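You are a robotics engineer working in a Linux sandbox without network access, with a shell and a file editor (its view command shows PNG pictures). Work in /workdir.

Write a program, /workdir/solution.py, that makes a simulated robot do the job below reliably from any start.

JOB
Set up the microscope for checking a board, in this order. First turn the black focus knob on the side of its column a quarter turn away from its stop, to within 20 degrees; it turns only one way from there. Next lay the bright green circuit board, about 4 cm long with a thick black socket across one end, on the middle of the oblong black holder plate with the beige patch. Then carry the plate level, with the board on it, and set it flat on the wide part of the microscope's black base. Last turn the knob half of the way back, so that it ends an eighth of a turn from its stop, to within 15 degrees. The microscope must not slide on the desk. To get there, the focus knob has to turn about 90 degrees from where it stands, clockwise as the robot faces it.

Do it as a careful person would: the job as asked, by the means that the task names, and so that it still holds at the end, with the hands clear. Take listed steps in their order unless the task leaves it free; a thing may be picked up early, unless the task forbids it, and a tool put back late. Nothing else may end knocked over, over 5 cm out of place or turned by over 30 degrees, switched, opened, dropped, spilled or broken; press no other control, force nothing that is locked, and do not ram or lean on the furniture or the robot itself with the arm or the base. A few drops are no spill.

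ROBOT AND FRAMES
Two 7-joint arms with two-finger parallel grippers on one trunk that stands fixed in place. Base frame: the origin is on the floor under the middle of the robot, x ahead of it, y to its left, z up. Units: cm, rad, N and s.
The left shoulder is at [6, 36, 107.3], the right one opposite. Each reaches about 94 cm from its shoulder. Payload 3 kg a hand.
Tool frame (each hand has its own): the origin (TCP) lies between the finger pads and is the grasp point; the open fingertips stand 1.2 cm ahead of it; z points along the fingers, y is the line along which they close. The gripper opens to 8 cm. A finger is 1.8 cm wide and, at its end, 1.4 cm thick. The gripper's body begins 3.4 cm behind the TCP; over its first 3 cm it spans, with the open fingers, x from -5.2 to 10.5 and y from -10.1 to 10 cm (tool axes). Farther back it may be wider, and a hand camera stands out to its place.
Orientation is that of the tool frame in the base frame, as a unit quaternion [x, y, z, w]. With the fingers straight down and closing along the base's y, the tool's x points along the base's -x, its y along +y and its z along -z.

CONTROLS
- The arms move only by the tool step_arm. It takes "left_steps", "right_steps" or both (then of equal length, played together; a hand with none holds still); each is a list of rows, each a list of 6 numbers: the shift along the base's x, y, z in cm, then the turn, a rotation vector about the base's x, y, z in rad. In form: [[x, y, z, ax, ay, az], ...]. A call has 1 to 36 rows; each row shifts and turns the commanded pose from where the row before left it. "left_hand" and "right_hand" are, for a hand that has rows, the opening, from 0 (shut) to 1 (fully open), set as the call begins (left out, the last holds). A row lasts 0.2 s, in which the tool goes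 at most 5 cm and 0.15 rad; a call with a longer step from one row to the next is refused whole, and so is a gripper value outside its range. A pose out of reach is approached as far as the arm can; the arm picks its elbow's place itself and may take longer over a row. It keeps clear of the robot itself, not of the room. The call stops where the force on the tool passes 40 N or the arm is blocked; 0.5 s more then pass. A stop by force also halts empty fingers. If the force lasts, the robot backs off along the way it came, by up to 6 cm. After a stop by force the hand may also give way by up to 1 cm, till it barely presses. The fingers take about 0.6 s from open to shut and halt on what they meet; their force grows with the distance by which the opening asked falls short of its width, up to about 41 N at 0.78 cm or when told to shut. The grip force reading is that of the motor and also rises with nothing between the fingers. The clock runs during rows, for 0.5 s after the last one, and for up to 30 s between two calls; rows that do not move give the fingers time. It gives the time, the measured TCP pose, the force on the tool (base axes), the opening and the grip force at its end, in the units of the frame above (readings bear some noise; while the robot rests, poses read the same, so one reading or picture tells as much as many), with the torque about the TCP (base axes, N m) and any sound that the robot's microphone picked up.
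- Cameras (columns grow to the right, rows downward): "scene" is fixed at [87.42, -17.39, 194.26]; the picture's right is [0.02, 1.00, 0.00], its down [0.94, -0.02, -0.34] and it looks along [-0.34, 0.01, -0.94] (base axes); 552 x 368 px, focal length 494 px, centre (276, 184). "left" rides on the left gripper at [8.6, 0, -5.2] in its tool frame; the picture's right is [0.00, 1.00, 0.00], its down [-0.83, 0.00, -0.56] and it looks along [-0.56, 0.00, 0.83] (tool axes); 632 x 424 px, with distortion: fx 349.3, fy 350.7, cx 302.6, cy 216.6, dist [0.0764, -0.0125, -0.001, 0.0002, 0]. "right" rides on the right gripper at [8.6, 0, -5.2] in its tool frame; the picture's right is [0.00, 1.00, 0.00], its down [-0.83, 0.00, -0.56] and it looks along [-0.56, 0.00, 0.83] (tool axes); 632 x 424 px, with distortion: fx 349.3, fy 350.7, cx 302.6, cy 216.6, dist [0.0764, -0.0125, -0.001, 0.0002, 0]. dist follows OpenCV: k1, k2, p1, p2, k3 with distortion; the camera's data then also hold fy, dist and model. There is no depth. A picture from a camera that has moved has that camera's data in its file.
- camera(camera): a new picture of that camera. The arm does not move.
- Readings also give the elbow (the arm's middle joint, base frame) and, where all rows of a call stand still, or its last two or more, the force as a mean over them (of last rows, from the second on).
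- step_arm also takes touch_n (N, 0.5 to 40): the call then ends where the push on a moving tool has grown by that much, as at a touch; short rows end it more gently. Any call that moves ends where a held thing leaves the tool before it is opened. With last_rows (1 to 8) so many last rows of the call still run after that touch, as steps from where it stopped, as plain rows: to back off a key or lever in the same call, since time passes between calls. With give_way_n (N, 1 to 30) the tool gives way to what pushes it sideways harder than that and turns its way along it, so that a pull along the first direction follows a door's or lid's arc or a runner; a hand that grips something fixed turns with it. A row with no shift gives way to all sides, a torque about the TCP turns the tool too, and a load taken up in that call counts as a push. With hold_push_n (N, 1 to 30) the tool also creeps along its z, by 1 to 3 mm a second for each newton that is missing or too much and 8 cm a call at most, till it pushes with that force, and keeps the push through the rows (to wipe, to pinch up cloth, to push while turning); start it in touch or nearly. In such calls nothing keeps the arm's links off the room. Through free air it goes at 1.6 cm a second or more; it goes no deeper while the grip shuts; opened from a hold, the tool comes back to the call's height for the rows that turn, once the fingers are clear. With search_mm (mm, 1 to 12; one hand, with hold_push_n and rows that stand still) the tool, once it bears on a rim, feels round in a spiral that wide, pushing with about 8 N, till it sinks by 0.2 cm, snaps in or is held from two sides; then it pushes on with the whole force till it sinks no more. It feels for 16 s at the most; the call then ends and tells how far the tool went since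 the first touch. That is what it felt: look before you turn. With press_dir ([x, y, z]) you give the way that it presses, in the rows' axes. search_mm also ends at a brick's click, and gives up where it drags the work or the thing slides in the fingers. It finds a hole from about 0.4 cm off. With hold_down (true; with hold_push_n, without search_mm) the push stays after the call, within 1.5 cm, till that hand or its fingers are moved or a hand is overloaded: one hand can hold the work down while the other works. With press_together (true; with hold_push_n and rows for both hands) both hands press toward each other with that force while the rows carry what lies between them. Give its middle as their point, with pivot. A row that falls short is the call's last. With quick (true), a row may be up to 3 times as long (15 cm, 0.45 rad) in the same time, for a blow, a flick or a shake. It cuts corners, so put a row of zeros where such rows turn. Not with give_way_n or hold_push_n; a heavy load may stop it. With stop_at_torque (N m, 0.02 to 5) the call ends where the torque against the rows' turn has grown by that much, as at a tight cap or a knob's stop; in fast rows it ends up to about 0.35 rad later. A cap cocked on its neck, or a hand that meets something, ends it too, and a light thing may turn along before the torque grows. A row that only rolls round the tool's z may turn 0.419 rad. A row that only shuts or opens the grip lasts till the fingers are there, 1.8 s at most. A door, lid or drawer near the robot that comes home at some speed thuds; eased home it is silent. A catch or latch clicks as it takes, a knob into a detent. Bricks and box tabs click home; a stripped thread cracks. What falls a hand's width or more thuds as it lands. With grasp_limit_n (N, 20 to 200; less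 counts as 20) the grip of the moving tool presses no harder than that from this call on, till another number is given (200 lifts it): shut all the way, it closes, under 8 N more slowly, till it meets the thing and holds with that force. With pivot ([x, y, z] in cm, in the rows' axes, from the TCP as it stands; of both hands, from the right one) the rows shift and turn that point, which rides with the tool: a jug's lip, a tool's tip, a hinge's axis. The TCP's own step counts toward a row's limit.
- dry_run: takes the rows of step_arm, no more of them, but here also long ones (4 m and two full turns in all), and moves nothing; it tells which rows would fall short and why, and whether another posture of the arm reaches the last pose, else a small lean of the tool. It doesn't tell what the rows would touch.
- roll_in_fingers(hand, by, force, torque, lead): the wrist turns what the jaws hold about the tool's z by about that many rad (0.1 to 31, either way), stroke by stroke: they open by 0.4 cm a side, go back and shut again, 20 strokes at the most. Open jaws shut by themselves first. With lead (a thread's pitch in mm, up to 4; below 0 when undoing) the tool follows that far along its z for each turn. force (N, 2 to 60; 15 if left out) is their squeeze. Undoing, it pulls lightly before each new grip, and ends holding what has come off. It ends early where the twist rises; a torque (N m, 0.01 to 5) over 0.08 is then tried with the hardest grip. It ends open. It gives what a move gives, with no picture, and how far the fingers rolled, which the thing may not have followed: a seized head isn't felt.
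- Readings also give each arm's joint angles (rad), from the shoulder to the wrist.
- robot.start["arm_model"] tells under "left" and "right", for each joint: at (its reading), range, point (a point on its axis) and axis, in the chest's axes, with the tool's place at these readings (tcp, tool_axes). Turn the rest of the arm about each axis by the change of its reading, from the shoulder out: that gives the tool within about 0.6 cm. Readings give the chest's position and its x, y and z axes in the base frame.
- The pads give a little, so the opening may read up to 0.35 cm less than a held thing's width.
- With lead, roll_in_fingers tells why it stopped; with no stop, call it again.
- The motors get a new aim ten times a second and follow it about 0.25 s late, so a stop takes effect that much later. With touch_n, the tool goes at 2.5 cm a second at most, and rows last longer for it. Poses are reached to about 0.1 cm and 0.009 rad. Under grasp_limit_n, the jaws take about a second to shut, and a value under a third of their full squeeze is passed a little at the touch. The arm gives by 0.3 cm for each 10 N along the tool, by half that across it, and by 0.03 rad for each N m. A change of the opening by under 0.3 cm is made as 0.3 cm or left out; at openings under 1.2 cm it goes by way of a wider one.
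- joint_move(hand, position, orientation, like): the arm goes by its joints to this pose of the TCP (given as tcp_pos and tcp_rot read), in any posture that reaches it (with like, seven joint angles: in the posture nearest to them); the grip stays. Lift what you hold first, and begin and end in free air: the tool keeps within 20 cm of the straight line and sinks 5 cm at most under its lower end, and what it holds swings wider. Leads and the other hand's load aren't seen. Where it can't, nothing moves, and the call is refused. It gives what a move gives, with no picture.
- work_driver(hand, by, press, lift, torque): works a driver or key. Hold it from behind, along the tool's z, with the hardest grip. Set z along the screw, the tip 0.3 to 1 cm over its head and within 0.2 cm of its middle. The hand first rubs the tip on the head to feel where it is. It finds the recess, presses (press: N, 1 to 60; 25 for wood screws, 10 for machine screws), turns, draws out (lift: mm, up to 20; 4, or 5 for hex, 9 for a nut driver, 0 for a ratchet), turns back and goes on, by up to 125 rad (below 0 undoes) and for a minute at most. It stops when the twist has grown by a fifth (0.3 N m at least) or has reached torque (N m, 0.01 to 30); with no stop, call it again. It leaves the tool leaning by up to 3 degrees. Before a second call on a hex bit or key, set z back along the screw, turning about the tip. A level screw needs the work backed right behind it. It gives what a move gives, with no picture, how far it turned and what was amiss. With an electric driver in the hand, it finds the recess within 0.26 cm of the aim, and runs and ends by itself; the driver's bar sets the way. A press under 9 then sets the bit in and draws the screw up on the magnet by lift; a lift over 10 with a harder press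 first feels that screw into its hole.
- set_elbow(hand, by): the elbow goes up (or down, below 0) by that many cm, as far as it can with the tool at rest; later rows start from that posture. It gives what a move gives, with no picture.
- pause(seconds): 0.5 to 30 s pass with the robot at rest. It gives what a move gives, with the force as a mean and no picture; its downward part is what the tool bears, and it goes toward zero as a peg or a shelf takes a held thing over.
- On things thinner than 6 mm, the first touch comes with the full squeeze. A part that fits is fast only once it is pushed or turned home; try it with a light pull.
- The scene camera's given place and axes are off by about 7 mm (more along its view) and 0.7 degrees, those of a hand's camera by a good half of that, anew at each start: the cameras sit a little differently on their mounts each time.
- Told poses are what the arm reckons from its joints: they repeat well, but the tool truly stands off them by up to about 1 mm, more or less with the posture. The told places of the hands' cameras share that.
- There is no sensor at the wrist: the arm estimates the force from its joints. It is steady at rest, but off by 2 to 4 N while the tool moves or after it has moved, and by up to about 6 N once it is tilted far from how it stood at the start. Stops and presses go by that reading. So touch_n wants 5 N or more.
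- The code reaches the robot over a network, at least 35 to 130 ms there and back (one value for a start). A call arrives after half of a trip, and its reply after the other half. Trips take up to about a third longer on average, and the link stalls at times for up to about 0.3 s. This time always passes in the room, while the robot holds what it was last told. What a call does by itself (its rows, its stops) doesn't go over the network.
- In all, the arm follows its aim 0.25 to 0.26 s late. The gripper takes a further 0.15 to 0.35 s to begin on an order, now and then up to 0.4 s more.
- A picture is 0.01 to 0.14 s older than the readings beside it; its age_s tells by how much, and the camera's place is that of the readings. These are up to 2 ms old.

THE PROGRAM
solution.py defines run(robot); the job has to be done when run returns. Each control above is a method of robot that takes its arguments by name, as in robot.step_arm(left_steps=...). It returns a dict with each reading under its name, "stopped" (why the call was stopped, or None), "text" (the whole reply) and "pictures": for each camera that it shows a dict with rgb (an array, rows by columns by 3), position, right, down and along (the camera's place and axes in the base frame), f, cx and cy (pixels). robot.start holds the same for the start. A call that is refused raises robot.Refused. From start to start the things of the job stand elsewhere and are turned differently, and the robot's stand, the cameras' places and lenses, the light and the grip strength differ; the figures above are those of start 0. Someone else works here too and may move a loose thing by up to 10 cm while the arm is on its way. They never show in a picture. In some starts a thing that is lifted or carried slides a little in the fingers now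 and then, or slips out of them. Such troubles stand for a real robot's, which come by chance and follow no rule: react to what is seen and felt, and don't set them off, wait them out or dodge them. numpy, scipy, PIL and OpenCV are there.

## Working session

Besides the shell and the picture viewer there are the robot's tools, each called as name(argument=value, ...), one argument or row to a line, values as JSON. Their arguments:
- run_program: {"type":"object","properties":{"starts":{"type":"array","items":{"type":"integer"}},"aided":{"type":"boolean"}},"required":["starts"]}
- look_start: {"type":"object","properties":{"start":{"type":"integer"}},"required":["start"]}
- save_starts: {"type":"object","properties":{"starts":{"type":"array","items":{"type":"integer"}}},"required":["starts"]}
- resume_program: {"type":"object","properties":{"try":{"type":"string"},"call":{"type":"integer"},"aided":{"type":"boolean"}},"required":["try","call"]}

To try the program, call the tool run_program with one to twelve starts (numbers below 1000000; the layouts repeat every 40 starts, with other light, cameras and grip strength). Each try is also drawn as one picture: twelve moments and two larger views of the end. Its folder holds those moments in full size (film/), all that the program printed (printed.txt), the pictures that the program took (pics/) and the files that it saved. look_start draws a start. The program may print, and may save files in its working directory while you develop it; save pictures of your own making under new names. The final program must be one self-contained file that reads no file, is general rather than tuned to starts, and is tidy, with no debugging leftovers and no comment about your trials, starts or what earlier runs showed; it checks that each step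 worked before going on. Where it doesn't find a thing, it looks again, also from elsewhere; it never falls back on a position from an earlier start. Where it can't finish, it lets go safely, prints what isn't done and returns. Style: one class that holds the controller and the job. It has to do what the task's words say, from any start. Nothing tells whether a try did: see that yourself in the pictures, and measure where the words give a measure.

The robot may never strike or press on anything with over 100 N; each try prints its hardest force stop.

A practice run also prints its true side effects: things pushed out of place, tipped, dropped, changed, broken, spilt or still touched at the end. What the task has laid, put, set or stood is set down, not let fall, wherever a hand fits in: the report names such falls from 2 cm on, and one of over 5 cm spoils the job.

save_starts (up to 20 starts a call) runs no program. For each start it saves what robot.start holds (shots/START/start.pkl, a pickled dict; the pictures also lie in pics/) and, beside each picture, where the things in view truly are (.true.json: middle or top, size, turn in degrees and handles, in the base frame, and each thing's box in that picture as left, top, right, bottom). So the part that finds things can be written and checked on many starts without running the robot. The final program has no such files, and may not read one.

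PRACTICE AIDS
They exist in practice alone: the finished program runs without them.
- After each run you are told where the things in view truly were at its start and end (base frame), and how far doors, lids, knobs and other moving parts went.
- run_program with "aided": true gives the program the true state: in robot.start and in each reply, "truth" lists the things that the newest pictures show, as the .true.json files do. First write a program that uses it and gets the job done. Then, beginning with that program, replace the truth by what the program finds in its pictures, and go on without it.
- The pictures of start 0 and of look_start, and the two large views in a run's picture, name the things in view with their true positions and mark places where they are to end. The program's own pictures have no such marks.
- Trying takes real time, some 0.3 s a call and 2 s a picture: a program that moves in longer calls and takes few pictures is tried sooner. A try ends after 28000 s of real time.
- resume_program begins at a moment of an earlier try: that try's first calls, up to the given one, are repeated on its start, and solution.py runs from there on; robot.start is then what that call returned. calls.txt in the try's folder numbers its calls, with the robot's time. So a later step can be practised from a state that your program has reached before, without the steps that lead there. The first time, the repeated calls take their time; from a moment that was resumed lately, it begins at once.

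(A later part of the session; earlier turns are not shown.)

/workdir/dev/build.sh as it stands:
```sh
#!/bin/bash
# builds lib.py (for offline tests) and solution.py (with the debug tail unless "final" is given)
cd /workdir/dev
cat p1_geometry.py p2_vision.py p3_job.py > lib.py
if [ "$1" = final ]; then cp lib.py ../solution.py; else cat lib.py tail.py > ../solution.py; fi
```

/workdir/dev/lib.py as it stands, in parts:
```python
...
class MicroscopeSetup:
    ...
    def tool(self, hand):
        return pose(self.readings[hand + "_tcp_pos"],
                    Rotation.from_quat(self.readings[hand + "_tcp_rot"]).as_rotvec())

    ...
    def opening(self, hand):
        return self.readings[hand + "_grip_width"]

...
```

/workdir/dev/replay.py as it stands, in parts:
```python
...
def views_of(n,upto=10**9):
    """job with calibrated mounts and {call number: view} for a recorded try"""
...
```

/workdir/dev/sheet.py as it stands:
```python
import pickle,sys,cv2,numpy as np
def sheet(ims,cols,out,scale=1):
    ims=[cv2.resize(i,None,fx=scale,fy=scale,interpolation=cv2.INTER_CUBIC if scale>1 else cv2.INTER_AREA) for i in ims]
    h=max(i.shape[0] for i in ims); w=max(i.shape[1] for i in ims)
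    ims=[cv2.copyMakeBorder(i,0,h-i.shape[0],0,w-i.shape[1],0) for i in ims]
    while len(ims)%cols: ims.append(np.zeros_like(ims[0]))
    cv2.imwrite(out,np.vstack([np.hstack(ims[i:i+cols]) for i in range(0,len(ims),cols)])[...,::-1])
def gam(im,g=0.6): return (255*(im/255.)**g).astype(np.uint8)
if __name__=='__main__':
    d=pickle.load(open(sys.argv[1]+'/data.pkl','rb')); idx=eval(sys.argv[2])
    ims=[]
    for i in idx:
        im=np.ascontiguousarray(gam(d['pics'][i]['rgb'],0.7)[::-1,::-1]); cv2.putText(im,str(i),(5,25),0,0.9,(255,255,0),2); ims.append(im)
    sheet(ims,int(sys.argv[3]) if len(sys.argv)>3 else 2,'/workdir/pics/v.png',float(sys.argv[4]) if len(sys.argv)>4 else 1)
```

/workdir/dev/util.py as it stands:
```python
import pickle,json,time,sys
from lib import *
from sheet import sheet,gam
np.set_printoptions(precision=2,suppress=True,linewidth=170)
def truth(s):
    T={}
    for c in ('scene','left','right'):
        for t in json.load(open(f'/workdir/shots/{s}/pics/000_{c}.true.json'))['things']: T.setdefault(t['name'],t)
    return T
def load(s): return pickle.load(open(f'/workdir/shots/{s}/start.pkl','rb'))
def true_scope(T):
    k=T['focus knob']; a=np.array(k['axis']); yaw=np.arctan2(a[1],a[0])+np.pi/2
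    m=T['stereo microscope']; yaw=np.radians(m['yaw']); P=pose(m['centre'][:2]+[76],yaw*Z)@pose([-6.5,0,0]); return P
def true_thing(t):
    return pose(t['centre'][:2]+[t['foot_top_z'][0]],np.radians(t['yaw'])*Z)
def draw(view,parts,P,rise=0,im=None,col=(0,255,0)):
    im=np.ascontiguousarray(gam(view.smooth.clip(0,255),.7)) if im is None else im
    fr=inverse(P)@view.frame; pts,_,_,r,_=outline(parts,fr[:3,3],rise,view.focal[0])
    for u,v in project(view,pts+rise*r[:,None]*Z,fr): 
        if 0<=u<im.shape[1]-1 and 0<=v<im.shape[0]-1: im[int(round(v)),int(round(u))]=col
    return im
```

```bash
cd /workdir/dev && cat p2_vision.py
```

```text
# ---------------------------------------------------------------- shapes of the things

DARK, PLAIN, LIGHT = -1, 0, 1


def lathe(origin, axis, profile, sides=24):
    """Corners of a round body; the profile lists (distance along the axis, radius)."""
    axis = unit(np.array(axis, float))
    across = unit(np.cross(axis, Z if abs(axis[2]) < 0.99 else X))
    angles = np.arange(sides) * 2 * np.pi / sides
    ring = np.outer(np.cos(angles), across) + np.outer(np.sin(angles), np.cross(axis, across))
    return np.vstack([np.add(origin, along * axis) + radius * ring for along, radius in profile])


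def slab(corners, bottom, top, radius=0.02, bevel=0.0):
    """Corners of a flat body whose outline runs round these points at some radius."""
    profile = [(bottom, radius - bevel), (bottom + bevel, radius),
               (top - bevel, radius), (top, radius - bevel)]
    return np.vstack([lathe((x, y, 0), Z, profile, 16) for x, y in corners])


def solid(corners, shade, rises=False):
    """A convex part of a thing, with its faces and the edges between them."""
    hull = ConvexHull(corners)
    face, k = np.divmod(np.arange(hull.neighbors.size), 3)
    edges = np.c_[hull.simplices[face, (k + 1) % 3], hull.simplices[face, (k + 2) % 3],
                  face, hull.neighbors[face, k]]
    return SimpleNamespace(corners=corners, faces=hull.equations, shade=shade, rises=rises,
                           planes=np.unique(hull.equations.round(4), axis=0),
                           edges=edges[edges[:, 2] < edges[:, 3]], middle=corners.mean(0))


def microscope_parts():
    head = (9.31, 0.74, 0)
    fixed = [(np.vstack([slab(lattice([13.57], [-11.88, 11.88]), 0, 1.55, 2.32, 0.2),
                         slab(lattice([-0.81], [-3.05, 3.05]), 0, 1.55, 2.04, 0.2)]), DARK),
             (lathe((0, 0, 0), Z, [(1.5, 2.15), (2.8, 2.15), (3.2, 1.5)]), PLAIN),
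             (lathe((0, 0, 0), Z, [(3.2, 1.49), (33.1, 1.49)]), PLAIN)]
    rising = [(slab(lattice([-2.23, 2.23], [-2.23, 2.23]), 17.05, 22.95, 0.3, 0.2), DARK),
              (lathe((0, 0, 20), -Y, [(3.87, 1.87), (4.06, 2.07), (4.6, 2.07), (4.8, 1.87)]), DARK),
              (lathe((0, 0, 20), -Y, [(2.5, 0.95), (3.87, 0.95)]), DARK),
              (slab(lattice([2.2, 6.5], [-0.96, 1.52]), 18.2, 20.57, 0.2, 0.12), DARK),
              (lathe(head, Z, [(12.6, 4.15), (14.17, 4.15)]), DARK),
              (lathe(head, Z, [(15.33, 3.53), (17.34, 3.53)]), DARK),
              (lathe(head, Z, [(14.17, 3.28), (22.5, 3.28)]), LIGHT),
              (lathe(head, Z, [(22.5, 3.28), (23.2, 3.79), (26.23, 3.79), (27.2, 2.82)]), LIGHT)]
    for side in (-1, 1):
        top, down = (16.12, 0.73 + 3.16 * side, 32.42), (-0.64, -0.06 * side, -0.7)
        rising += [(lathe(top, down, [(0, 1.47), (2.57, 1.47)]), DARK),
                   (lathe(top, down, [(2.57, 1.29), (9.5, 1.29)]), LIGHT)]
    return [solid(*part) for part in fixed] + [solid(*part, rises=True) for part in rising]


def plate_parts():
    length, width, top = PLATE_SIZE
    body = lattice([-1, 1], [-1, 1]) * [length / 2 - 0.6, width / 2 - 0.6]
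    strip = lattice([-7.15, -1.47], [-0.73, 2.18])
    patch = [(1.32, 1.83), (4.12, 2.83), (4.76, 0.47), (4.4, -1.17), (2.79, -1.45), (1.37, -0.84)]
    tape = [(0.82, -1.12), (1.37, -0.78), (7.46, -1.14), (8.29, -2.09), (8.32, -3.12), (0.9, -2.78)]
    return [solid(slab(body, 0, top, 0.6, 0.12), DARK)] + [
        solid(slab(corners, top, top + thickness), LIGHT)
        for corners, thickness in ((strip, 0.02), (patch, 0.06), (tape, 0.04))]


def board_parts():
    card = [(-2.1, 1.87), (1.3, 1.78), (1.43, -1.82), (-1.68, -1.47)]
    socket = SOCKET[:2] + lattice([-0.5, 0.5], [-0.5, 0.5]) * SOCKET_SIZE[:2]
    pads = lattice([-1.33, 0], [-0.4, 1.25])
    return [solid(slab(card, 0, 0.16), PLAIN), solid(slab(socket, 0, SOCKET_SIZE[2]), DARK),
            solid(slab(pads, 0.16, 0.18), LIGHT)]


def loose_thing(name, parts, pattern, size, cell):
    """What is known of the plate or the board; sure tells whether its pose has just been seen."""
    return SimpleNamespace(name=name, parts=parts, pattern=pattern, half=size / 2, cell=cell,
                           corners=np.vstack([part.corners for part in parts]),
                           pose=None, sure=False, misses=[])
MICROSCOPE_PATTERN = [
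    ("drab", 1.5, 2, [(x, y) for x, y in lattice(range(0, 16, 3), range(-12, 13, 3))
                      if outside_base(np.array([x, y])) < -1]),
    ("dark", 1.5, 2, [(14, -11), (14, 11), (14, -7), (14, 7), (10, -9), (10, 9), (6, -6), (6, 6),
                      (14.5, 0), (2, -4), (2, 4)]),
    ("desk", 0, 2, [(x, side * (0.64 * x + 9.5)) for x in range(0, 13, 3) for side in (-1, 1)]
     + [(19, y) for y in range(-12, 13, 6)]),
    ("drab", 13.5, 1, lattice([7, 11.5], [-1.5, 3])),
    ("dark", 20, 1, [(-1, -1), (-1, 1), (1, -1), (1, 1), (0, -3.5), (4, 0)]),
    ("white", 25, 2, lattice([7.5, 9.3, 11], [-1, 0.7, 2.5])),
    ("dark", 31.5, 1.5, [(15.3, -2.4), (15.3, 3.9)]),
    ("drab", 31.5, 0.5, [(0, 0)])]
PLATE_PATTERN = [
    ("grey", 0.8, 2, lattice([-6.3, -4.7, -3.1], [-2.5, -0.8, 0.8, 2.5])),
    ("dark", 0.8, 1, [(6, 0.5), (6, 2.3), (-6, -2.5), (-4, -2.5), (0, 2.8), (-1, -2.8)]),
    ("beige", 0.8, 2.5, [(3, 0), (3.5, 1.3), (3.8, 0), (3, 1), (3, -2), (4.7, -2), (6.3, -2.1)]),
    ("desk", 0.4, 2, np.vstack([lattice(range(-6, 7, 3), [-4.9, 4.9]),
                                lattice([-8.7, 9.2], [-1, 2])]))]
BOARD_PATTERN = [
    ("green", 0.2, 3, [(-1.6, 1.4), (-1.6, 0), (-1.2, -1), (-0.4, -1.1), (0.3, -1.1), (0.3, 0),
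                       (0.3, 1.3), (-0.6, 1.5)]),
    ("pale", 0.2, 1, np.vstack([lattice([-1, -0.35], [-0.1, 0.45, 1]), lattice([1], [-0.7, 0.7])])),
    ("grey", 0.6, 1.5, lattice([1.75], [-1, 0, 1.1])),
    ("ground", 0.2, 3, [(-1.7, 2.4), (-0.4, 2.4), (0.9, 2.3), (-1.3, -2.1), (-0.1, -2.2), (1.1, -2.3),
                        (-2.6, 1.5), (-2.4, 0.2), (-2.3, -1.1), (2.9, -1.1), (2.9, 1.2)])]

# Edges of a dark finger pad: start, end and the way out of the pad, y counted from its inner face.
PAD_EDGES = np.array([[(0.83, 0.952, 0.98), (0.83, 0.954, -0.29), Y],
                      [(0.65, 0.808, -0.41), (-0.75, 0.803, -0.41), Y],
                      [(0.785, 0.1, 1.18), (0.785, 0.65, 1.18), Z],
                      [(-0.83, 0.1, -0.41), (-0.83, 0.55, -0.41), -X]])


# ---------------------------------------------------------------- pictures

def ramp(value, start, end):
    return np.clip((value - start) / (end - start), 0, 1)


def colour_maps(rgb):
    """How well each pixel fits each colour, with the orange desk as the measure of the light."""
    image = cv2.GaussianBlur(rgb.astype(np.float32), (0, 0), 0.7) + 1
    r, g, b = cv2.split(image)
    orange = (r > 90) & (b < 0.6 * r) & (g < 0.75 * r) & (g > 0.42 * r) & (g > b)
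    if orange.mean() > 0.02:
        usual = np.array([200, 118, 74], np.float32)
        gain = usual / np.median(image[orange], 0)
        r, g, b = cv2.split(image * np.sqrt(gain * gain.mean()))
    top, low = np.maximum(np.maximum(r, g), b), np.minimum(np.minimum(r, g), b)
    neutral = ramp(top - low - 0.15 * top, 28, 12)
    maps = {"desk": ramp(g / r, 0.86, 0.78) * ramp(r, 60, 90) * ramp(b / r, 0.18, 0.26)
            * ramp(b / g, 1.05, 0.95) * ramp(g / r, 0.35, 0.45),
            "orange": ramp(g / r, 0.72, 0.68) * ramp(r, 80, 110) * ramp(b / g, 0.9, 0.8),
            "dark": ramp(top, 95, 60) * neutral,
            "grey": ramp(top, 140, 105) * neutral,
            "white": ramp(low, 90, 130) * neutral,
            "drab": neutral,
            "beige": ramp(top, 70, 100) * ramp(g / r, 0.78, 0.86) * ramp(g / r, 1.15, 1.05)
            * ramp(b / g, 0.97, 0.9),
            "green": ramp(g / r, 0.95, 1.15) * ramp(b / g, 0.94, 0.8) * ramp(g, 45, 65)}
    maps["pale"] = (1 - maps["green"]) * ramp(top, 50, 80)
    maps["ground"] = np.maximum(np.maximum(maps["desk"], maps["grey"]), 0.6 * maps["beige"])
    return maps


def project(view, points, frame=None):
    """Pixels at which a view shows points; those far outside its field get pixels far off it."""
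    frame = view.frame if frame is None else frame
    seen = (points - frame[:3, 3]) @ frame[:3, :3]
    depth = np.maximum(seen[..., 2], 0.5)
    x, y = seen[..., 0] / depth, seen[..., 1] / depth
    k1, k2, p1, p2, k3 = view.dist
    square = np.minimum(x * x + y * y, 3)
    scale = 1 + square * (k1 + square * (k2 + square * k3))
    pixels = np.stack([x * scale + 2 * p1 * x * y + p2 * (square + 2 * x * x),
                       y * scale + 2 * p2 * x * y + p1 * (square + 2 * y * y)], -1)
    return np.where(seen[..., 2:] > 0.5, np.clip(pixels, -9, 9) * view.focal + view.centre, -9999)


def sample(image, pixels):
    """An image's values at a table of pixels; zero outside it."""
    return cv2.remap(image, pixels.astype(np.float32), None, cv2.INTER_LINEAR)


def without(view, bodies):
    """A view with convex bodies, each given by its corners, taken out of what it shows."""
    mask = view.open.copy()
    for corners in bodies:
        pixels = project(view, corners)
        if pixels.min() > -9999:
            cv2.fillConvexPoly(mask, cv2.convexHull(np.rint(pixels).astype(np.int32)), 0)
    return SimpleNamespace(**{**vars(view), "open": mask})


def ground(middle, reach, cell):
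    """A square table of points on a level plane round a middle, its rows along x."""
    steps = np.arange(-int(reach / cell), int(reach / cell) + 1) * cell
    return middle + np.stack([*np.meshgrid(steps, steps, indexing="ij"),
                              np.zeros((len(steps),) * 2)], -1)


def colour_at(views, colour, points, unseen):
    """The mean fit of a colour at a table of points, over the views that show them."""
    total, count = 0.3 * unseen, 0.3
    for view in views:
        pixels = project(view, points)
        shown = sample(view.open, pixels)
        total, count = total + shown * sample(view.colours[colour], pixels), count + shown
    return total / count


def match_pattern(views, pattern, middle, reach, cell):
    """Poses within reach of a middle that look like a pattern, the most alike first."""
    border = int(max(np.hypot(*np.transpose(part[3])).max() for part in pattern) / cell) + 2
    points = ground(middle, reach + border * cell, cell)
    size = len(points) - 2 * border
    layers = [colour_at(views, colour, points + height * Z, 0.35).astype(np.float32)
              for colour, height, _, _ in pattern]
    yaws = np.radians(np.arange(0, 360, 7.5))
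    scores = np.zeros((len(yaws), size, size), np.float32)
    for score, yaw in zip(scores, yaws):
        turn = pose(turn=yaw * Z)[:2, :2]
        for layer, (_, _, weight, spots) in zip(layers, pattern):
            cells = np.rint(np.array(spots) @ turn.T / cell).astype(int) + border
            fit = sum(layer[i:i + size, j:j + size] for i, j in cells) / len(cells)
            score += weight * np.log(fit + 0.1)
    nearby = ndimage.maximum_filter(scores, (7, border, border), mode=("wrap", "nearest", "nearest"))
    peaks = np.argwhere(scores == nearby)
    return [pose(points[i + border, j + border], yaws[k] * Z)
            for k, i, j in peaks[np.argsort(-scores[tuple(peaks.T)])[:400]]]


def likeness(views, pattern, frame):
    """How well the colours round a pose fit a pattern, from 0 to 1."""
    fits = [colour_at(views, colour, carry(frame, np.c_[spots, np.full(len(spots), height)])[None],
                      0.35).mean() for colour, height, _, spots in pattern]
    return np.exp(np.average(np.log(np.add(fits, 0.1)), weights=[part[2] for part in pattern])) - 0.1


def first_hit(part, eye, rays):
    """How far rays from an eye go before they meet a part."""
    slope = rays @ part.planes[:, :3].T
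    length = -(part.planes[:, :3] @ eye + part.planes[:, 3]) / np.where(slope == 0, 1e-9, slope)
    enter = np.where(slope < 0, length, 0).max(1)
    return np.where(enter < np.where(slope >= 0, length, np.inf).min(1), enter, np.inf)


def outline(parts, eye, rise, focal):
    """Points on the outlines of a thing's parts that an eye in its frame can see.

    Gives the points, the way along and out of each outline, whether the point rises with the
    head, and whether the picture gets lighter (1) or darker (-1) outward, or either (0).
    """
    found = []
    for part in parts:
        here = eye - part.rises * rise * Z
        front = part.faces[:, :3] @ here + part.faces[:, 3] > 0
        rim = part.edges[front[part.edges[:, 2]] != front[part.edges[:, 3]]]
        start = part.corners[rim[:, 0]]
        span = part.corners[rim[:, 1]] - start
        lengths = focal * np.linalg.norm(unit(start + span - here) - unit(start - here), axis=1)
        marks = np.arange(2, lengths.sum(), 4)
        edge = np.searchsorted(lengths.cumsum(), marks)
        share = 1 - (lengths.cumsum()[edge] - marks) / lengths[edge]
        points, along = start[edge] + share[:, None] * span[edge], unit(span[edge])
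        out = unit(np.cross(along, points - here))
        out *= np.sign((out * (points - part.middle)).sum(1))[:, None]
        distance = np.linalg.norm(points - here, axis=1)
        inner, outer = (unit(points - here + side * out * distance[:, None] * 2.5 / focal)
                        for side in (-1, 1))
        own = np.minimum(first_hit(part, here, inner), distance)
        visible, behind = np.ones(len(points), bool), np.full(len(points), np.inf)
        backdrop = np.full(len(points), 2)
        for other in parts:
            if other is not part:
                there = eye - other.rises * rise * Z
                beside = first_hit(other, there, outer)
                visible &= (first_hit(other, there, inner) > own - 0.02) & (beside > distance - 0.5)
                backdrop[beside < behind] = other.shade
                behind = np.minimum(behind, beside)
        contrast = np.where(part.shade == DARK, 1, np.where(backdrop == DARK, -1, 0))
        found.append(np.c_[points, along, out, np.full(len(points), part.rises), contrast]
                     [visible & (backdrop != part.shade)])
    found = np.vstack(found)
    return found[:, :3], found[:, 3:6], found[:, 6:9], found[:, 9], found[:, 10]


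def find_edges(view, frame, points, along, out, contrast, reach):
    """Looks across expected edges for real ones: their pixels, normals, and which were found."""
    pixels = project(view, points, frame)
    tangent = unit(project(view, points + 0.01 * along, frame) - pixels + 1e-9)
    normal = tangent[:, ::-1] * [1, -1]
    normal *= np.sign(((project(view, points + 0.01 * out, frame) - pixels) * normal).sum(1))[:, None]
    steps = np.arange(-reach - 1, reach + 1.1, 0.5)
    across = pixels[:, None] + normal[:, None] * steps[:, None]
    profile = sum(sample(view.smooth, across + side * tangent[:, None]) for side in (-1.5, 0, 1.5))
    slope = (profile[:, 2:] - profile[:, :-2]) / 3
    fitting = contrast[:, None] * (slope.max(2) + slope.min(2)) >= 0
    strength = np.sqrt((slope ** 2).mean(2)) * fitting * (sample(view.open, across)[:, 1:-1] > 0.99)
    before, peak, after = strength[:, :-2], strength[:, 1:-1], strength[:, 2:]
    merit = ((peak >= before) & (peak > after) & (before > 0) & (after > 0)
             ) * np.minimum(peak, 15 + 0.2 * peak) * np.exp(-(steps[2:-2] / reach) ** 2)
    best = np.arange(len(points)), merit.argmax(1)
    bend = np.minimum(before[best] - 2 * peak[best] + after[best], -1e-6)
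    offset = steps[2:-2][best[1]] + 0.25 * np.clip((before[best] - after[best]) / bend, -2, 2)
    return pixels + normal * offset[:, None], normal, (merit[best] > 0) & (peak[best] > 4)


def linearised(misses, values, reach):
    """Normal equations of a robust least squares step for a function that gives misses in pixels."""
    miss = misses(values)
    slopes = np.stack([misses(values + 1e-4 * step) - miss for step in np.eye(len(values))], 1) / 1e-4
    weights = 0.25 / (1 + (4 * miss / reach) ** 2)
    return slopes.T @ (slopes * weights[:, None]), slopes.T @ (weights * miss), miss


def moved(frame, change):
    return frame @ pose(change[:3], change[3:6])


def fit_shape(parts, start, rise, doubt, views, reaches):
    """Fits a thing's pose and its head's rise to views, each of which may be off by its own doubt.

    doubt is the spread of the first guess: shift and turn in the thing's axes, and rise.
    Edges are sought as far off as the reaches say, one for each round.
    Gives the pose, the rise and the share of the outline in view that lies on an edge.
    """
    prior = np.diag(np.r_[np.array(doubt, float) ** -2, np.zeros(6 * len(views))])
    for k, view in enumerate(views):
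        prior[7 + 6 * k:13 + 6 * k, 7 + 6 * k:13 + 6 * k] = np.linalg.inv(view.doubt)
    values = np.zeros(len(prior))
    for distance in reaches:
        matrix, gradient, expected, met = prior.copy(), prior @ values, 20, 0
        for k, view in enumerate(views):
            own = np.r_[:7, 7 + 6 * k:13 + 6 * k]

            def camera(v):
                return inverse(moved(start, v)) @ moved(view.frame, v[7:])

            frame = camera(values[own])
            points, along, out, rises, contrast = outline(parts, frame[:3, 3], rise + values[6],
                                                          view.focal[0])
            if not len(points):
                continue
            points, lifts = points + rise * rises[:, None] * Z, rises[:, None] * Z
            reach = np.clip(round(distance * view.focal[0]
                                  / np.linalg.norm(points.mean(0) - frame[:3, 3])), 2.5, 24)
            placed = points + values[6] * lifts
            edges, normals, found = find_edges(view, frame, placed, along, out, contrast, reach)

            def misses(v):
                pixels = project(view, points + v[6] * lifts, camera(v))
                return ((pixels - edges) * normals).sum(1)[found]

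            square, slope, miss = linearised(misses, values[own], reach)
            matrix[np.ix_(own, own)] += square
            gradient[own] += slope
            expected += (sample(view.open, project(view, placed, frame)[None]) > 0.99).sum()
            met += (np.abs(miss) < 1.3).sum()
        values -= np.linalg.solve(matrix, gradient)
    return moved(start, values), rise + values[6], met / expected


def fit_mount(views, mount):
    """A hand camera's true pose in the tool's frame and its doubt, from the open fingers' pads."""
    shares = np.linspace(0, 1, 9)[:, None]
    points = np.vstack([start + shares * (end - start) for start, end, _ in PAD_EDGES])
    along = np.repeat(unit(PAD_EDGES[:, 1] - PAD_EDGES[:, 0]), len(shares), 0)
    points, along, out = (np.vstack([side, side * [1, -1, 1]]) for side in (
        points + FULL_OPENING / 2 * Y, along, np.repeat(PAD_EDGES[:, 2], len(shares), 0)))
    shifts = lattice(*[np.arange(-1.2, 1.21, 0.08)] * 2, np.arange(-1.8, 1.81, 0.15))
    inner, outer = (project(views[0], points + side * out - (shifts @ mount[:3, :3].T)[:, None], mount)
                    for side in (-0.09, 0.09))
    shown = np.maximum(inner[..., 1], outer[..., 1]) < views[0].smooth.shape[0] - 2
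    merit = 0
    for view in views:
        shade = np.log(view.smooth.mean(2) + 20)
        step = np.clip(sample(shade, outer) - sample(shade, inner), -0.5, 0.8)
        merit = merit + (step * shown).sum(1) / (shown.sum(1) + 15)
    values = np.r_[shifts[merit.argmax()], 0, 0, 0]
    prior = np.diag(np.array([0.3, 0.3, 0.5, 0.005, 0.005, 0.005]) ** -2)
    for reach in (6, 5, 4, 3, 2.5):
        matrix, gradient = prior.copy(), prior @ values
        for view in views:
            whole = SimpleNamespace(**{**vars(view), "open": np.ones_like(view.open)})
            edges, normals, found = find_edges(whole, moved(mount, values), points, along, out,
                                               np.ones(len(points)), reach)
            square, slope, _ = linearised(
                lambda v: ((project(view, points, moved(mount, v)) - edges) * normals).sum(1)[found],
                values, reach)
            matrix, gradient = matrix + square / len(views), gradient + slope / len(views)
        values = values - np.linalg.solve(matrix, gradient)
    return moved(mount, values), np.linalg.inv(matrix)


def seen_turn(first, later, corners, hinge):
    """By what angle a body has turned about a hinge's y axis, in two views that move with the hinge.

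    The body and the hinge are given as they were in the first view; None if the body is lost.
    """
    pixels = project(first, corners)
    size = first.open.shape[::-1]
    (left, top), (right, bottom) = np.clip([pixels.min(0), pixels.max(0)], 0, size).astype(int)
    if min(right - left, bottom - top) < 8:
        return None
    scores = cv2.matchTemplate(later.smooth, first.smooth[top:bottom, left:right], cv2.TM_CCOEFF_NORMED)
    rows, columns = np.indices(scores.shape)
    scores[(np.abs(columns - left) > 20) | (np.abs(rows - top) > 50)] = 0
    _, best, _, corner = cv2.minMaxLoc(scores)
    rate = (project(first, carry(hinge @ pose(turn=0.1 * Y) @ inverse(hinge), corners)) - pixels).mean(0) / 0.1
    return np.subtract(corner, (left, top)) @ rate / (rate @ rate) if best > 0.55 else None


def stereo_points(first, second):
    """Points on everything but the bare desk that two views side by side both show."""
    line = second.frame[:3, 3] - first.frame[:3, 3]
    if line @ first.frame[:3, 0] < 0:
        return stereo_points(second, first)
    down = unit(np.cross(first.frame[:3, 2], line))
    axes = np.stack([unit(line), down, np.cross(unit(line), down)])
    focal, (rows, columns), spare = first.focal[0], first.open.shape, 128
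    u, v = np.meshgrid(np.arange(-spare, columns) - first.centre[0], np.arange(rows) - first.centre[1])
    rays = np.stack([u / focal, v / focal, np.ones_like(u)], -1) @ axes
    pixels = [project(view, view.frame[:3, 3] + 10 * rays) for view in (first, second)]
    images = [sample(view.smooth, p).astype(np.uint8) for view, p in zip((first, second), pixels)]
    matcher = cv2.StereoSGBM_create(16, spare - 16, 5, P1=600, P2=4800, disp12MaxDiff=1,
                                    uniquenessRatio=12, speckleWindowSize=120, speckleRange=1,
                                    mode=cv2.STEREO_SGBM_MODE_HH)
    disparity = matcher.compute(*images) / 16
    partner = np.stack(np.meshgrid(np.arange(u.shape[1]), np.arange(rows)), -1) \
        - disparity[..., None] * [1, 0]
    usable = [sample(view.open * (1 - view.colours["desk"]), p)
              for view, p in zip((first, second), pixels)]
    good = (disparity >= 16) & (usable[0] > 0.9) & (sample(usable[1], partner) > 0.9)
    return first.frame[:3, 3] + rays[good] * (focal * np.linalg.norm(line) / disparity[good])[:, None]


def fit_desk(views, height):
    """The orange desk top's middle, x along it and y away from the robot, and its half size."""
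    points = ground(np.array([55, 0, height]), 110, 1.0)
    orange = np.max([sample(view.open * view.colours["orange"], project(view, points))
                     for view in views], 0) > 0.5
    orange = ndimage.binary_opening(orange, iterations=2)
    if not orange.any():
        raise RuntimeError("the desk is not in sight")
    patches = ndimage.label(ndimage.binary_dilation(orange, iterations=5))[0]
    top = points[orange & (patches == np.bincount(patches[orange]).argmax())]
    middle, size, degrees = cv2.minAreaRect(top[:, :2].astype(np.float32))
    desk = pose([*middle, height], np.radians(degrees + 90 * (size[0] < size[1])) * Z)
    if desk[:2, 1] @ middle < 0:
        desk = desk @ pose(turn=np.pi * Z)
    return desk, np.array([max(size), min(size)]) / 2


def clutter_distances(points, bare):
    """Distances from what stands on the desk, on a 1 cm grid, from points on its surfaces.

    Points over a well surrounded bare part of the desk are taken for mistakes.
    """
    counts = np.zeros((*bare.shape, 45))
    cells = np.rint(points[points[:, 2] > 1.8]).astype(int)
    np.add.at(counts, tuple(cells[((cells >= 0) & (cells < counts.shape)).all(1)].T), 1)
    counts[ndimage.binary_erosion(bare)] = 0
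    surfaces = (counts >= 4) & (ndimage.uniform_filter(counts, 3) * 27 >= 60)
    filled = np.maximum.accumulate(surfaces[..., ::-1], 2)[..., ::-1]
    if not filled.any():
        return np.full(counts.shape, 99.0)
    return ndimage.distance_transform_edt(~filled) - 0.6
```

```bash
cd /workdir/dev && sed -n 278,495p p3_job.py
```

```text
            margin[alive] = np.minimum(margin[alive], np.minimum(reached - low, high - reached).min(1))
            clear[alive] = np.minimum(clear[alive],
                                      self.link_clearance(hand, *forward(arm, reached)[1:]))
            failed = (miss > 0.2) | (swing > 0.5) | (margin[alive] < 0.08) | (clear[alive] < 1.5)
            costs[alive[failed]] = np.inf
            alive = alive[~failed]
            if not len(alive):
                break
        costs += 4 * shortfall(margin, 0.5) + 4 * shortfall(clear, 7)
        return costs.reshape(-1, seeds), first.reshape(-1, seeds, 7)

    # ------------------------------------------------------------ looking

    def view(self, name, picture):
        """A picture with its camera's best known pose and a mask of what the robot leaves open."""
        frame = facing(picture["position"], picture["along"], picture["down"])
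        view = SimpleNamespace(
            frame=frame, focal=np.array([picture["f"], picture.get("fy", picture["f"])]),
            centre=np.array([picture["cx"], picture["cy"]]), dist=picture.get("dist", np.zeros(5)),
            smooth=cv2.GaussianBlur(picture["rgb"].astype(np.float32), (0, 0), 0.8),
            colours=colour_maps(picture["rgb"]), open=np.ones(picture["rgb"].shape[:2], np.float32),
            doubt=np.diag(np.array([0.7, 0.7, 1.2, 0.012, 0.012, 0.012]) ** 2))
        if name in HANDS:
            self.calibrate(name, view)
            mount = self.mounts[name]
            tool = frame @ inverse(mount.told)
            tool[:3, 3] = self.tool(name)[:3, 3]
            view.frame = tool @ mount.true
            view.doubt = mount.doubt + np.diag(np.repeat([0.05, 0.002], 3) ** 2)
            view = without(view, [carry(tool, finger) for finger in finger_corners(self.opening(name))])
        for hand in HANDS:
            if hand != name:
                tool, points, axes = forward(self.arms[hand], self.joints(hand)[None])
                middles = np.vstack([link_spheres(self.arms[hand], points, axes)[0],
                                     carry(tool[0], HAND_SPHERES[:, :3])])
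                radii = 1.25 * np.r_[LINK_RADII, HAND_SPHERES[:, 3]]
                view = without(view, middles[:, None] + radii[:, None, None] * BALL)
        return view

    def calibrate(self, hand, view):
        """Measures how a camera sits on its hand, from its first few views of the open fingers."""
        mount = self.mounts.setdefault(hand, SimpleNamespace(
            told=inverse(self.tool(hand)) @ view.frame, views=[]))
        if len(mount.views) < 5 and self.opening(hand) > FULL_OPENING - 0.1:
            mount.views.append(view)
            mount.true, mount.doubt = fit_mount(mount.views, mount.told)

    def without_microscope(self, view):
        """A view in which the microscope hides what lies behind it, and its base counts as desk."""
        base, *rest = [carry(self.microscope, part.corners + part.rises * self.rise * Z)
                       for part in self.microscope_parts]
        on_base = view.open - without(view, [base]).open
        view = without(view, rest)
        view.colours = {**view.colours,
                        "desk": np.maximum(view.colours["desk"], on_base * view.colours["grey"])}
        return view

    def look(self):
        self.call("pause", seconds=0.5)
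        return self.view(self.working, self.robot.camera(camera=self.working)["pictures"][self.working])

    def go_and_look(self, target, distance, elevation, azimuth, baseline=0):
        """Views of a target from about this direction: a stereo pair if there is a baseline."""
        ways = []
        for farther, steeper, aside, up in product((0, 8), (-15, 0, 15), range(-60, 61, 20), (1, -1)):
            slope, yaw = np.radians(elevation + steeper), azimuth + np.radians(aside)
            out = np.array([np.cos(yaw), np.sin(yaw), 0])
            along = np.cos(slope) * out - np.sin(slope) * Z
            camera = facing(target - (distance + farther) * along, along,
                            up * (np.sin(slope) * out + np.cos(slope) * Z))
            tool = camera @ inverse(self.mounts["left"].told)
            ways.append(SimpleNamespace(
                keys=[shifted(tool, side * baseline / 2 * camera[:3, 0]) for side in (-1, 1)],
                cost=farther / 8 + abs(steeper) / 20 + (aside / 30) ** 2 + (up < 0)))
        way = self.approach(ways)
        if way is None:
            return []
        views = [self.look()]
        if baseline and self.move(way.keys[1]):
            views.append(self.look())
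        return views

    def scan(self, elevation, offset, baseline=0):
        """Lists of views from places along the desk."""
        stations = np.arange(-1, 2) * self.desk_half[0] / 2 + offset
        return [self.go_and_look(carry(self.desk, np.array([x, -1, 0]))[0], 58, elevation,
                                 heading(self.desk) + np.pi / 2, baseline) for x in stations]

    def survey(self):
        """Finds the desk, the wall, the microscope, the clutter, the plate and the board."""
        first = [self.view(name, picture) for name, picture in self.robot.start["pictures"].items()]
        self.desk, self.desk_half = fit_desk(first, self.desk_height)
        self.suppose_walls()
        for hand in HANDS:
            self.choose_rest(hand)
        pairs = []
        for elevation, offset in ((62, 0), (50, 15), (75, -15)):
            pairs += [pair for pair in self.scan(elevation, offset, baseline=8) if len(pair) == 2]
            if self.find_microscope([pair[0] for pair in pairs] + first) and len(pairs) > 1:
                break
        else:
            raise RuntimeError("the microscope was not found")
        self.walls = [wall for wall in self.walls if wall @ self.microscope[:, 3] < self.desk_half[0]]
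        for thing in (self.plate, self.board):
            self.locate(thing, [pair[0] for pair in pairs], self.desk[:3, 3], self.desk_half[0])
        pairs = [[self.without_microscope(view) for view in pair] for pair in pairs]
        self.map_desk(sum(pairs, []), np.vstack([stereo_points(*pair) for pair in pairs]))

    def suppose_walls(self):
        """Takes a wall to stand at each end of the desk that the robot does not reach beyond."""
        shoulders = np.array([arm.points[1] for arm in self.arms.values()])
        for side in (-1, 1):
            inward = side * self.desk[:3, 0]
            wall = np.r_[inward, self.desk_half[0] - inward @ self.desk[:3, 3]]
            if (shoulders @ inward + wall[3]).min() > 12:
                self.walls.append(wall)

    def choose_rest(self, hand):
        """Folds an arm up, as far to its own side as the wall lets it."""
        postures = np.array([[swing, -0.85, 0, 2.3, 0, 1.69, 0] for swing in (0, 0.2, 0.4, 0.6, 0.8)])
        self.travel(hand, postures[np.minimum(self.clearance(hand, postures), 7).argmax()])
        self.rests[hand], self.working = self.joints(hand), None

    def map_desk(self, views, points):
        """Notes where the desk is bare, and what stands up from it besides the things of the job."""
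        table = ground(np.r_[self.desk[:2, 3], self.desk_height], 80, 1.0)
        self.map_corner = table[0, 0]
        self.bare = colour_at(views, "desk", table, 0) > 0.65
        local = carry(inverse(self.microscope), points)
        points = points[(to_microscope(local, 0) > 3.5) & (outside_base(local) > 1.5)]
        for thing in (self.plate, self.board):
            if thing.sure:
                points = points[to_box(carry(inverse(thing.pose), points), 0, [*thing.half, 3]) > 1]
                self.bare |= to_box(carry(inverse(thing.pose), table), 0, [*thing.half, 3]) < 2
        self.bare &= self.on_desk(table, 0)
        self.clutter = clutter_distances(points - self.map_corner, self.bare)

    def on_desk(self, points, margin):
        return (np.abs(carry(inverse(self.desk), points)[..., :2]) < self.desk_half + margin).all(-1)

    def on_base(self, points):
        return outside_base(carry(inverse(self.microscope), points)) < 0

    def find_microscope(self, views):
        """Measures the microscope's pose, and the desk's height under its lowest corner."""
        guesses = match_pattern(views, MICROSCOPE_PATTERN, self.desk[:3, 3], self.desk_half[0], 1.0)
        doubt = [2, 2, 1, 0.02, 0.02, 0.15, 0.01]
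        fits = [fit_shape(self.microscope_parts, guess, self.rise, doubt, views,
                          np.geomspace(3.5, 0.3, 12)) for guess in guesses[:3]]
        frame, _, share = max(fits, key=lambda fit: fit[2])
        if share > 0.55:
            self.microscope = frame
            self.desk_height = carry(frame, np.array([[14, -12, 0], [14, 12, 0], [0, 0, 0]]))[:, 2].min()
        return share > 0.55

    def support(self, thing, points):
        """The height of what a thing would lie on at some points."""
        local = carry(inverse(self.microscope), points) * [1, 1, 0] + BASE_TOP * Z
        heights = np.where(self.on_base(points), carry(self.microscope, local)[..., 2], self.desk_height)
        if thing is self.plate or self.plate.pose is None:
            return heights
        on_plate = (np.abs(carry(inverse(self.plate.pose), points)[..., :2]) < self.plate.half).all(-1)
        return np.where(on_plate, self.plate.pose[2, 3] + PLATE_SIZE[2], heights)

    def measure(self, thing, views, guess):
        """Fits a thing to some views; gives its pose and a merit, above 1 if it is truly there."""
        if likeness(views, thing.pattern, guess) < 0.3:
            return guess, 0
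        frame, _, share = fit_shape(thing.parts, guess, 0, [1, 1, 0.15, 0.02, 0.02, 0.2, 1], views,
                                    np.geomspace(1, 0.1, 9))
        expected = thing.pose is not None and np.less(gap(thing.pose, frame), (1.5, 0.2)).all()
        return frame, (share + likeness(views, thing.pattern, frame) + 0.12 * expected) * (share > 0.28)

    def locate(self, thing, views, middle, reach):
        """Measures a loose thing's pose if the views show it within reach of a middle."""
        views = [self.without_microscope(view) for view in views]
        matches = [match for match in match_pattern(views, thing.pattern, middle, reach, thing.cell)
                   if self.on_desk(match[:3, 3], 1)]
        guesses = [] if thing.pose is None else [thing.pose]
        for match in matches[:8]:
            ray = min((view.frame[:3, 3] - match[:3, 3] for view in views), key=np.linalg.norm)
            height = self.support(thing, match[:3, 3])[0] - match[2, 3]
            guesses.append(shifted(match, ray * height / ray[2]))
        if thing is self.plate and self.board.pose is not None:
            views = [without(view, [carry(self.board.pose, self.board.corners)]) for view in views]
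        fits = [self.measure(thing, views, guess) for guess in guesses]
        frame, merit = max(fits, key=lambda fit: fit[1], default=(None, 0))
        thing.sure = merit > 1
        if thing.sure:
            thing.pose = frame
        return thing.sure

    def find(self, thing):
        """Makes sure of a thing's pose: where it was last, else all over the desk."""
        for aside, elevation in ((0, 60), (0.8, 45), (-0.8, 45)):
            if not thing.sure and thing.pose is not None:
                place, slope, azimuth = thing.pose[:3, 3], elevation, heading(self.desk) + np.pi / 2
                if self.on_base(place):
                    slope, azimuth = 35, heading(self.microscope) + np.pi
                views = self.go_and_look(place, 32, slope, azimuth + aside)
                if views:
                    self.locate(thing, views, place, 22)
            if not thing.sure:
                views = sum(self.scan(elevation + 5, 20 * aside), [])
                if views:
                    self.locate(thing, views, self.desk[:3, 3], self.desk_half[0])
        if not thing.sure:
            raise RuntimeError(f"the {thing.name} was not found")

    # ------------------------------------------------------------ the knob

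    def at_knob(self, grip, degrees):
        """The tool's pose for a grip on the knob after turning it by some more degrees."""
        rise = self.rise + degrees * RISE_PER_DEGREE
        return self.microscope @ pose(KNOB + rise * Z, -np.radians(degrees) * Y) @ grip

    def knob_ways(self, missing):
        """Ways to make the first of one, two or three equal strokes."""
```

```bash
cd /workdir/dev && ls; cat replay.py; ls -t *.py | head -8; ls ../runs | tail -20
```

```text
__pycache__
a.txt
b.txt
ba.py
body.py
build.sh
coarse.py
ed.py
ev.pkl
ev.py
ex.py
feas.py
finger.pkl
fit_finger.py
fit_scope.py
fp.py
ih.py
kin.py
lib.py
mfit.py
mkworld.py
o1.txt
o2.txt
odd.sh
p1_geometry.py
p1_geometry.v1
p2_vision.py
p2_vision.v1
p3_job.py
p3_job.v1
replay.py
scope.pkl
sheet.py
short.sh
t1.py
t10.py
t2.py
t3.py
t4.py
t5.py
t6.py
t7.py
t8.py
t9.py
tail.py
util.py
world.pkl
from util import *
import glob
def rundir(n): a,b=str(n).split('_'); return f'/workdir/runs/{int(a):03d}_start{b}'
def record(n): return pickle.load(open(rundir(n)+'/calls.pkl','rb'))
def views_of(n,upto=10**9):
    """job with calibrated mounts and {call number: view} for a recorded try"""
    d=record(n); j=MicroscopeSetup(SimpleNamespace(start=d['start'])); V={}
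    for c,p in d['start']['pictures'].items(): V[c]=j.view(c,p)
    for i,(name,k,r) in enumerate(d['calls'][:upto],1):
        if not isinstance(r,dict): continue
        if name=='camera':
            v=V[i]=j.view(k['camera'],r['pictures'][k['camera']]); v.rgb=r['pictures'][k['camera']]['rgb']; v.name=k['camera']; v.readings=j.readings
            T=r.get('truth') or []; T=T['things'] if isinstance(T,dict) else T; v.truth={t['name']:t for t in T}
        elif 'left_tcp_pos' in r: j.readings=r
    return j,V
lib.py
p2_vision.py
ih.py
p3_job.py
fp.py
t10.py
ev.py
t9.py
006_start28
007_start28
008_start28
009_start28
010_start0
010_start13
010_start14
010_start22
010_start4
010_start5
011_start0
011_start11
011_start15
011_start17
011_start26
011_start34
011_start36
011_start4
011_start7
011_start9
```

```bash
cd /workdir/dev && cat t10.py && cat ih.py && cat util.py | head -60
```

```text
from ev import *
import lib
ims=[]
for run,k in eval(sys.argv[1]):
    j,V=views_of(run,k+1); s=int(run.split('_')[1])%40
    j.desk,j.desk_half=fit_desk([V[c] for c in('scene','left','right')],76); j.microscope=true_scope(truth(s)); j.desk_height=j.microscope[2,3]=75.87; j.rise=1.5
    v=V[k]; T=v.truth; B=tp(T['green test board'],.37); j.plate.pose=tp(T['black board holder'],.5) if 'black board holder' in T else None
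    old=j.measure
    def m(th,views,g,d):
        F,me=old(th,views,g,d); a=inverse(B)@g; b=inverse(B)@F
        if np.linalg.norm(a[:3,3])<4: print('  ',a[:3,3],'%.0f'%np.degrees(heading(a)),'->',b[:3,3],'%.0f'%np.degrees(heading(b)),'merit %.2f like %.2f'%(me,likeness(views,th.pattern,F)))
        return F,me
    j.measure=m; print(run,k); j.locate(j.board,[v],B[:3,3]*[1,1,0]+[2,-3,j.support(j.board,B[:3,3])[0]],12)
    px=project(v,carry(B,ground(np.array([0,0,.16]),5,.04)))
    ims.append(np.vstack([gam(sample(v.smooth,px).astype(np.uint8),.6)]+[(np.dstack([sample(v.colours[c],px) for c in cs])*255).astype(np.uint8) for cs in(('pale','green','grey'),('ground',)*3)]))
sheet(ims,len(ims),'/workdir/pics/v.png')
from ev import *
def one(run):
    j,V=views_of(run); out=[]
    for k,v in V.items():
        if not isinstance(k,int): continue
        j.readings=v.readings; w=j.opening(v.name); tool=j.tool(v.name)
        for name,th,h,wid in (('black board holder',j.plate,.5,(7.17,)),('green test board',j.board,.37,(3.11,.85))):
            if min(abs(w-x) for x in wid)<0.3 and name in v.truth:
                t=v.truth[name]; P=tp(t,h); rel=inverse(P)@tool; s=f"{run} {k} {name[:5]} w {w:.2f} tcp in thing {rel[:3,3]} yaw {np.degrees(np.arctan2(-rel[0,1],rel[1,1])):.0f} tilt {t['tilt']}"
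                vv=v
                if th is j.plate and 'green test board' in v.truth: vv=without(v,[carry(tp(v.truth['green test board'],.37),j.board.corners)])
                F,_,sh=fit_shape(th.parts,P@pose([.3,0,.2],[0,.03,0]),0,[.5,.1,.5,.02,.1,.02,1],[vv],np.geomspace(1,.1,9)); a,b=difference(np.eye(4),inverse(P)@F)
                out.append(s+f" | fit {a} {np.degrees(b).round(1)} sh {sh:.2f}")
    return out
if __name__=='__main__':
    runs=[os.path.basename(os.path.dirname(f)).replace('_start','_').lstrip('0') for g in sys.argv[1:] for f in sorted(glob.glob(f'/workdir/runs/{g}/calls.pkl'))]
    with mp.Pool(2) as p: print('\n'.join(sorted(sum(p.map(one,runs,1),[]),key=lambda s:s.split()[2])))
import pickle,json,time,sys
from lib import *
from sheet import sheet,gam
np.set_printoptions(precision=2,suppress=True,linewidth=170)
def truth(s):
    T={}
    for c in ('scene','left','right'):
        for t in json.load(open(f'/workdir/shots/{s}/pics/000_{c}.true.json'))['things']: T.setdefault(t['name'],t)
    return T
def load(s): return pickle.load(open(f'/workdir/shots/{s}/start.pkl','rb'))
def true_scope(T):
    k=T['focus knob']; a=np.array(k['axis']); yaw=np.arctan2(a[1],a[0])+np.pi/2
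    m=T['stereo microscope']; yaw=np.radians(m['yaw']); P=pose(m['centre'][:2]+[76],yaw*Z)@pose([-6.5,0,0]); return P
def true_thing(t):
    return pose(t['centre'][:2]+[t['foot_top_z'][0]],np.radians(t['yaw'])*Z)
def draw(view,parts,P,rise=0,im=None,col=(0,255,0)):
    im=np.ascontiguousarray(gam(view.smooth.clip(0,255),.7)) if im is None else im
    fr=inverse(P)@view.frame; pts,_,_,r,_=outline(parts,fr[:3,3],rise,view.focal[0])
    for u,v in project(view,pts+rise*r[:,None]*Z,fr): 
        if 0<=u<im.shape[1]-1 and 0<=v<im.shape[0]-1: im[int(round(v)),int(round(u))]=col
    return im
```

```bash
cd /workdir/dev && cat > t11.py <<'EOF'
from ev import *
import lib
def held_views(run):
    j,V=views_of(run); out=[]
    for k,v in V.items():
        if not isinstance(k,int): continue
        j.readings=v.readings
        if abs(j.opening(v.name)-7.17)<0.3: v.tool=j.tool(v.name); v.k=k; out.append(v)
    return j,out
if __name__=='__main__':
    ims=[]
    for run in sys.argv[1:]:
        j,H=held_views(run)
        for v in H[:2]:
            print(run,v.k,{n[:5]:(t['centre'],t.get('tilt')) for n,t in v.truth.items() if n in('green test board','black board holder')})
            ims.append(gam(v.rgb,.7))
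    sheet(ims,2,'/workdir/pics/v.png')
EOF
./build.sh && timeout 300 python3 t11.py 11_17 11_4 11_9
```

```text
11_17 87 {'green': ([68.8, 17.8, 80.3], 2), 'black': ([69.1, 17.4, 79.6], 1)}
11_17 91 {'green': ([72.4, -0.6, 80.2], 1), 'black': ([72.7, -0.9, 79.5], 0)}
11_4 94 {'green': ([30.1, 57.5, 80.1], 1), 'black': ([30.1, 57.7, 79.4], 0)}
11_4 98 {'green': ([48.1, 39.7, 79.7], 5), 'black': ([47.9, 39.6, 79.0], 4)}
11_9 95 {'green': ([68.1, 17.6, 80.0], 2), 'black': ([68.4, 17.5, 79.3], 0)}
11_9 99 {'green': ([77.0, -14.7, 79.9], 1), 'black': ([76.8, -14.5, 79.2], 0)}
```

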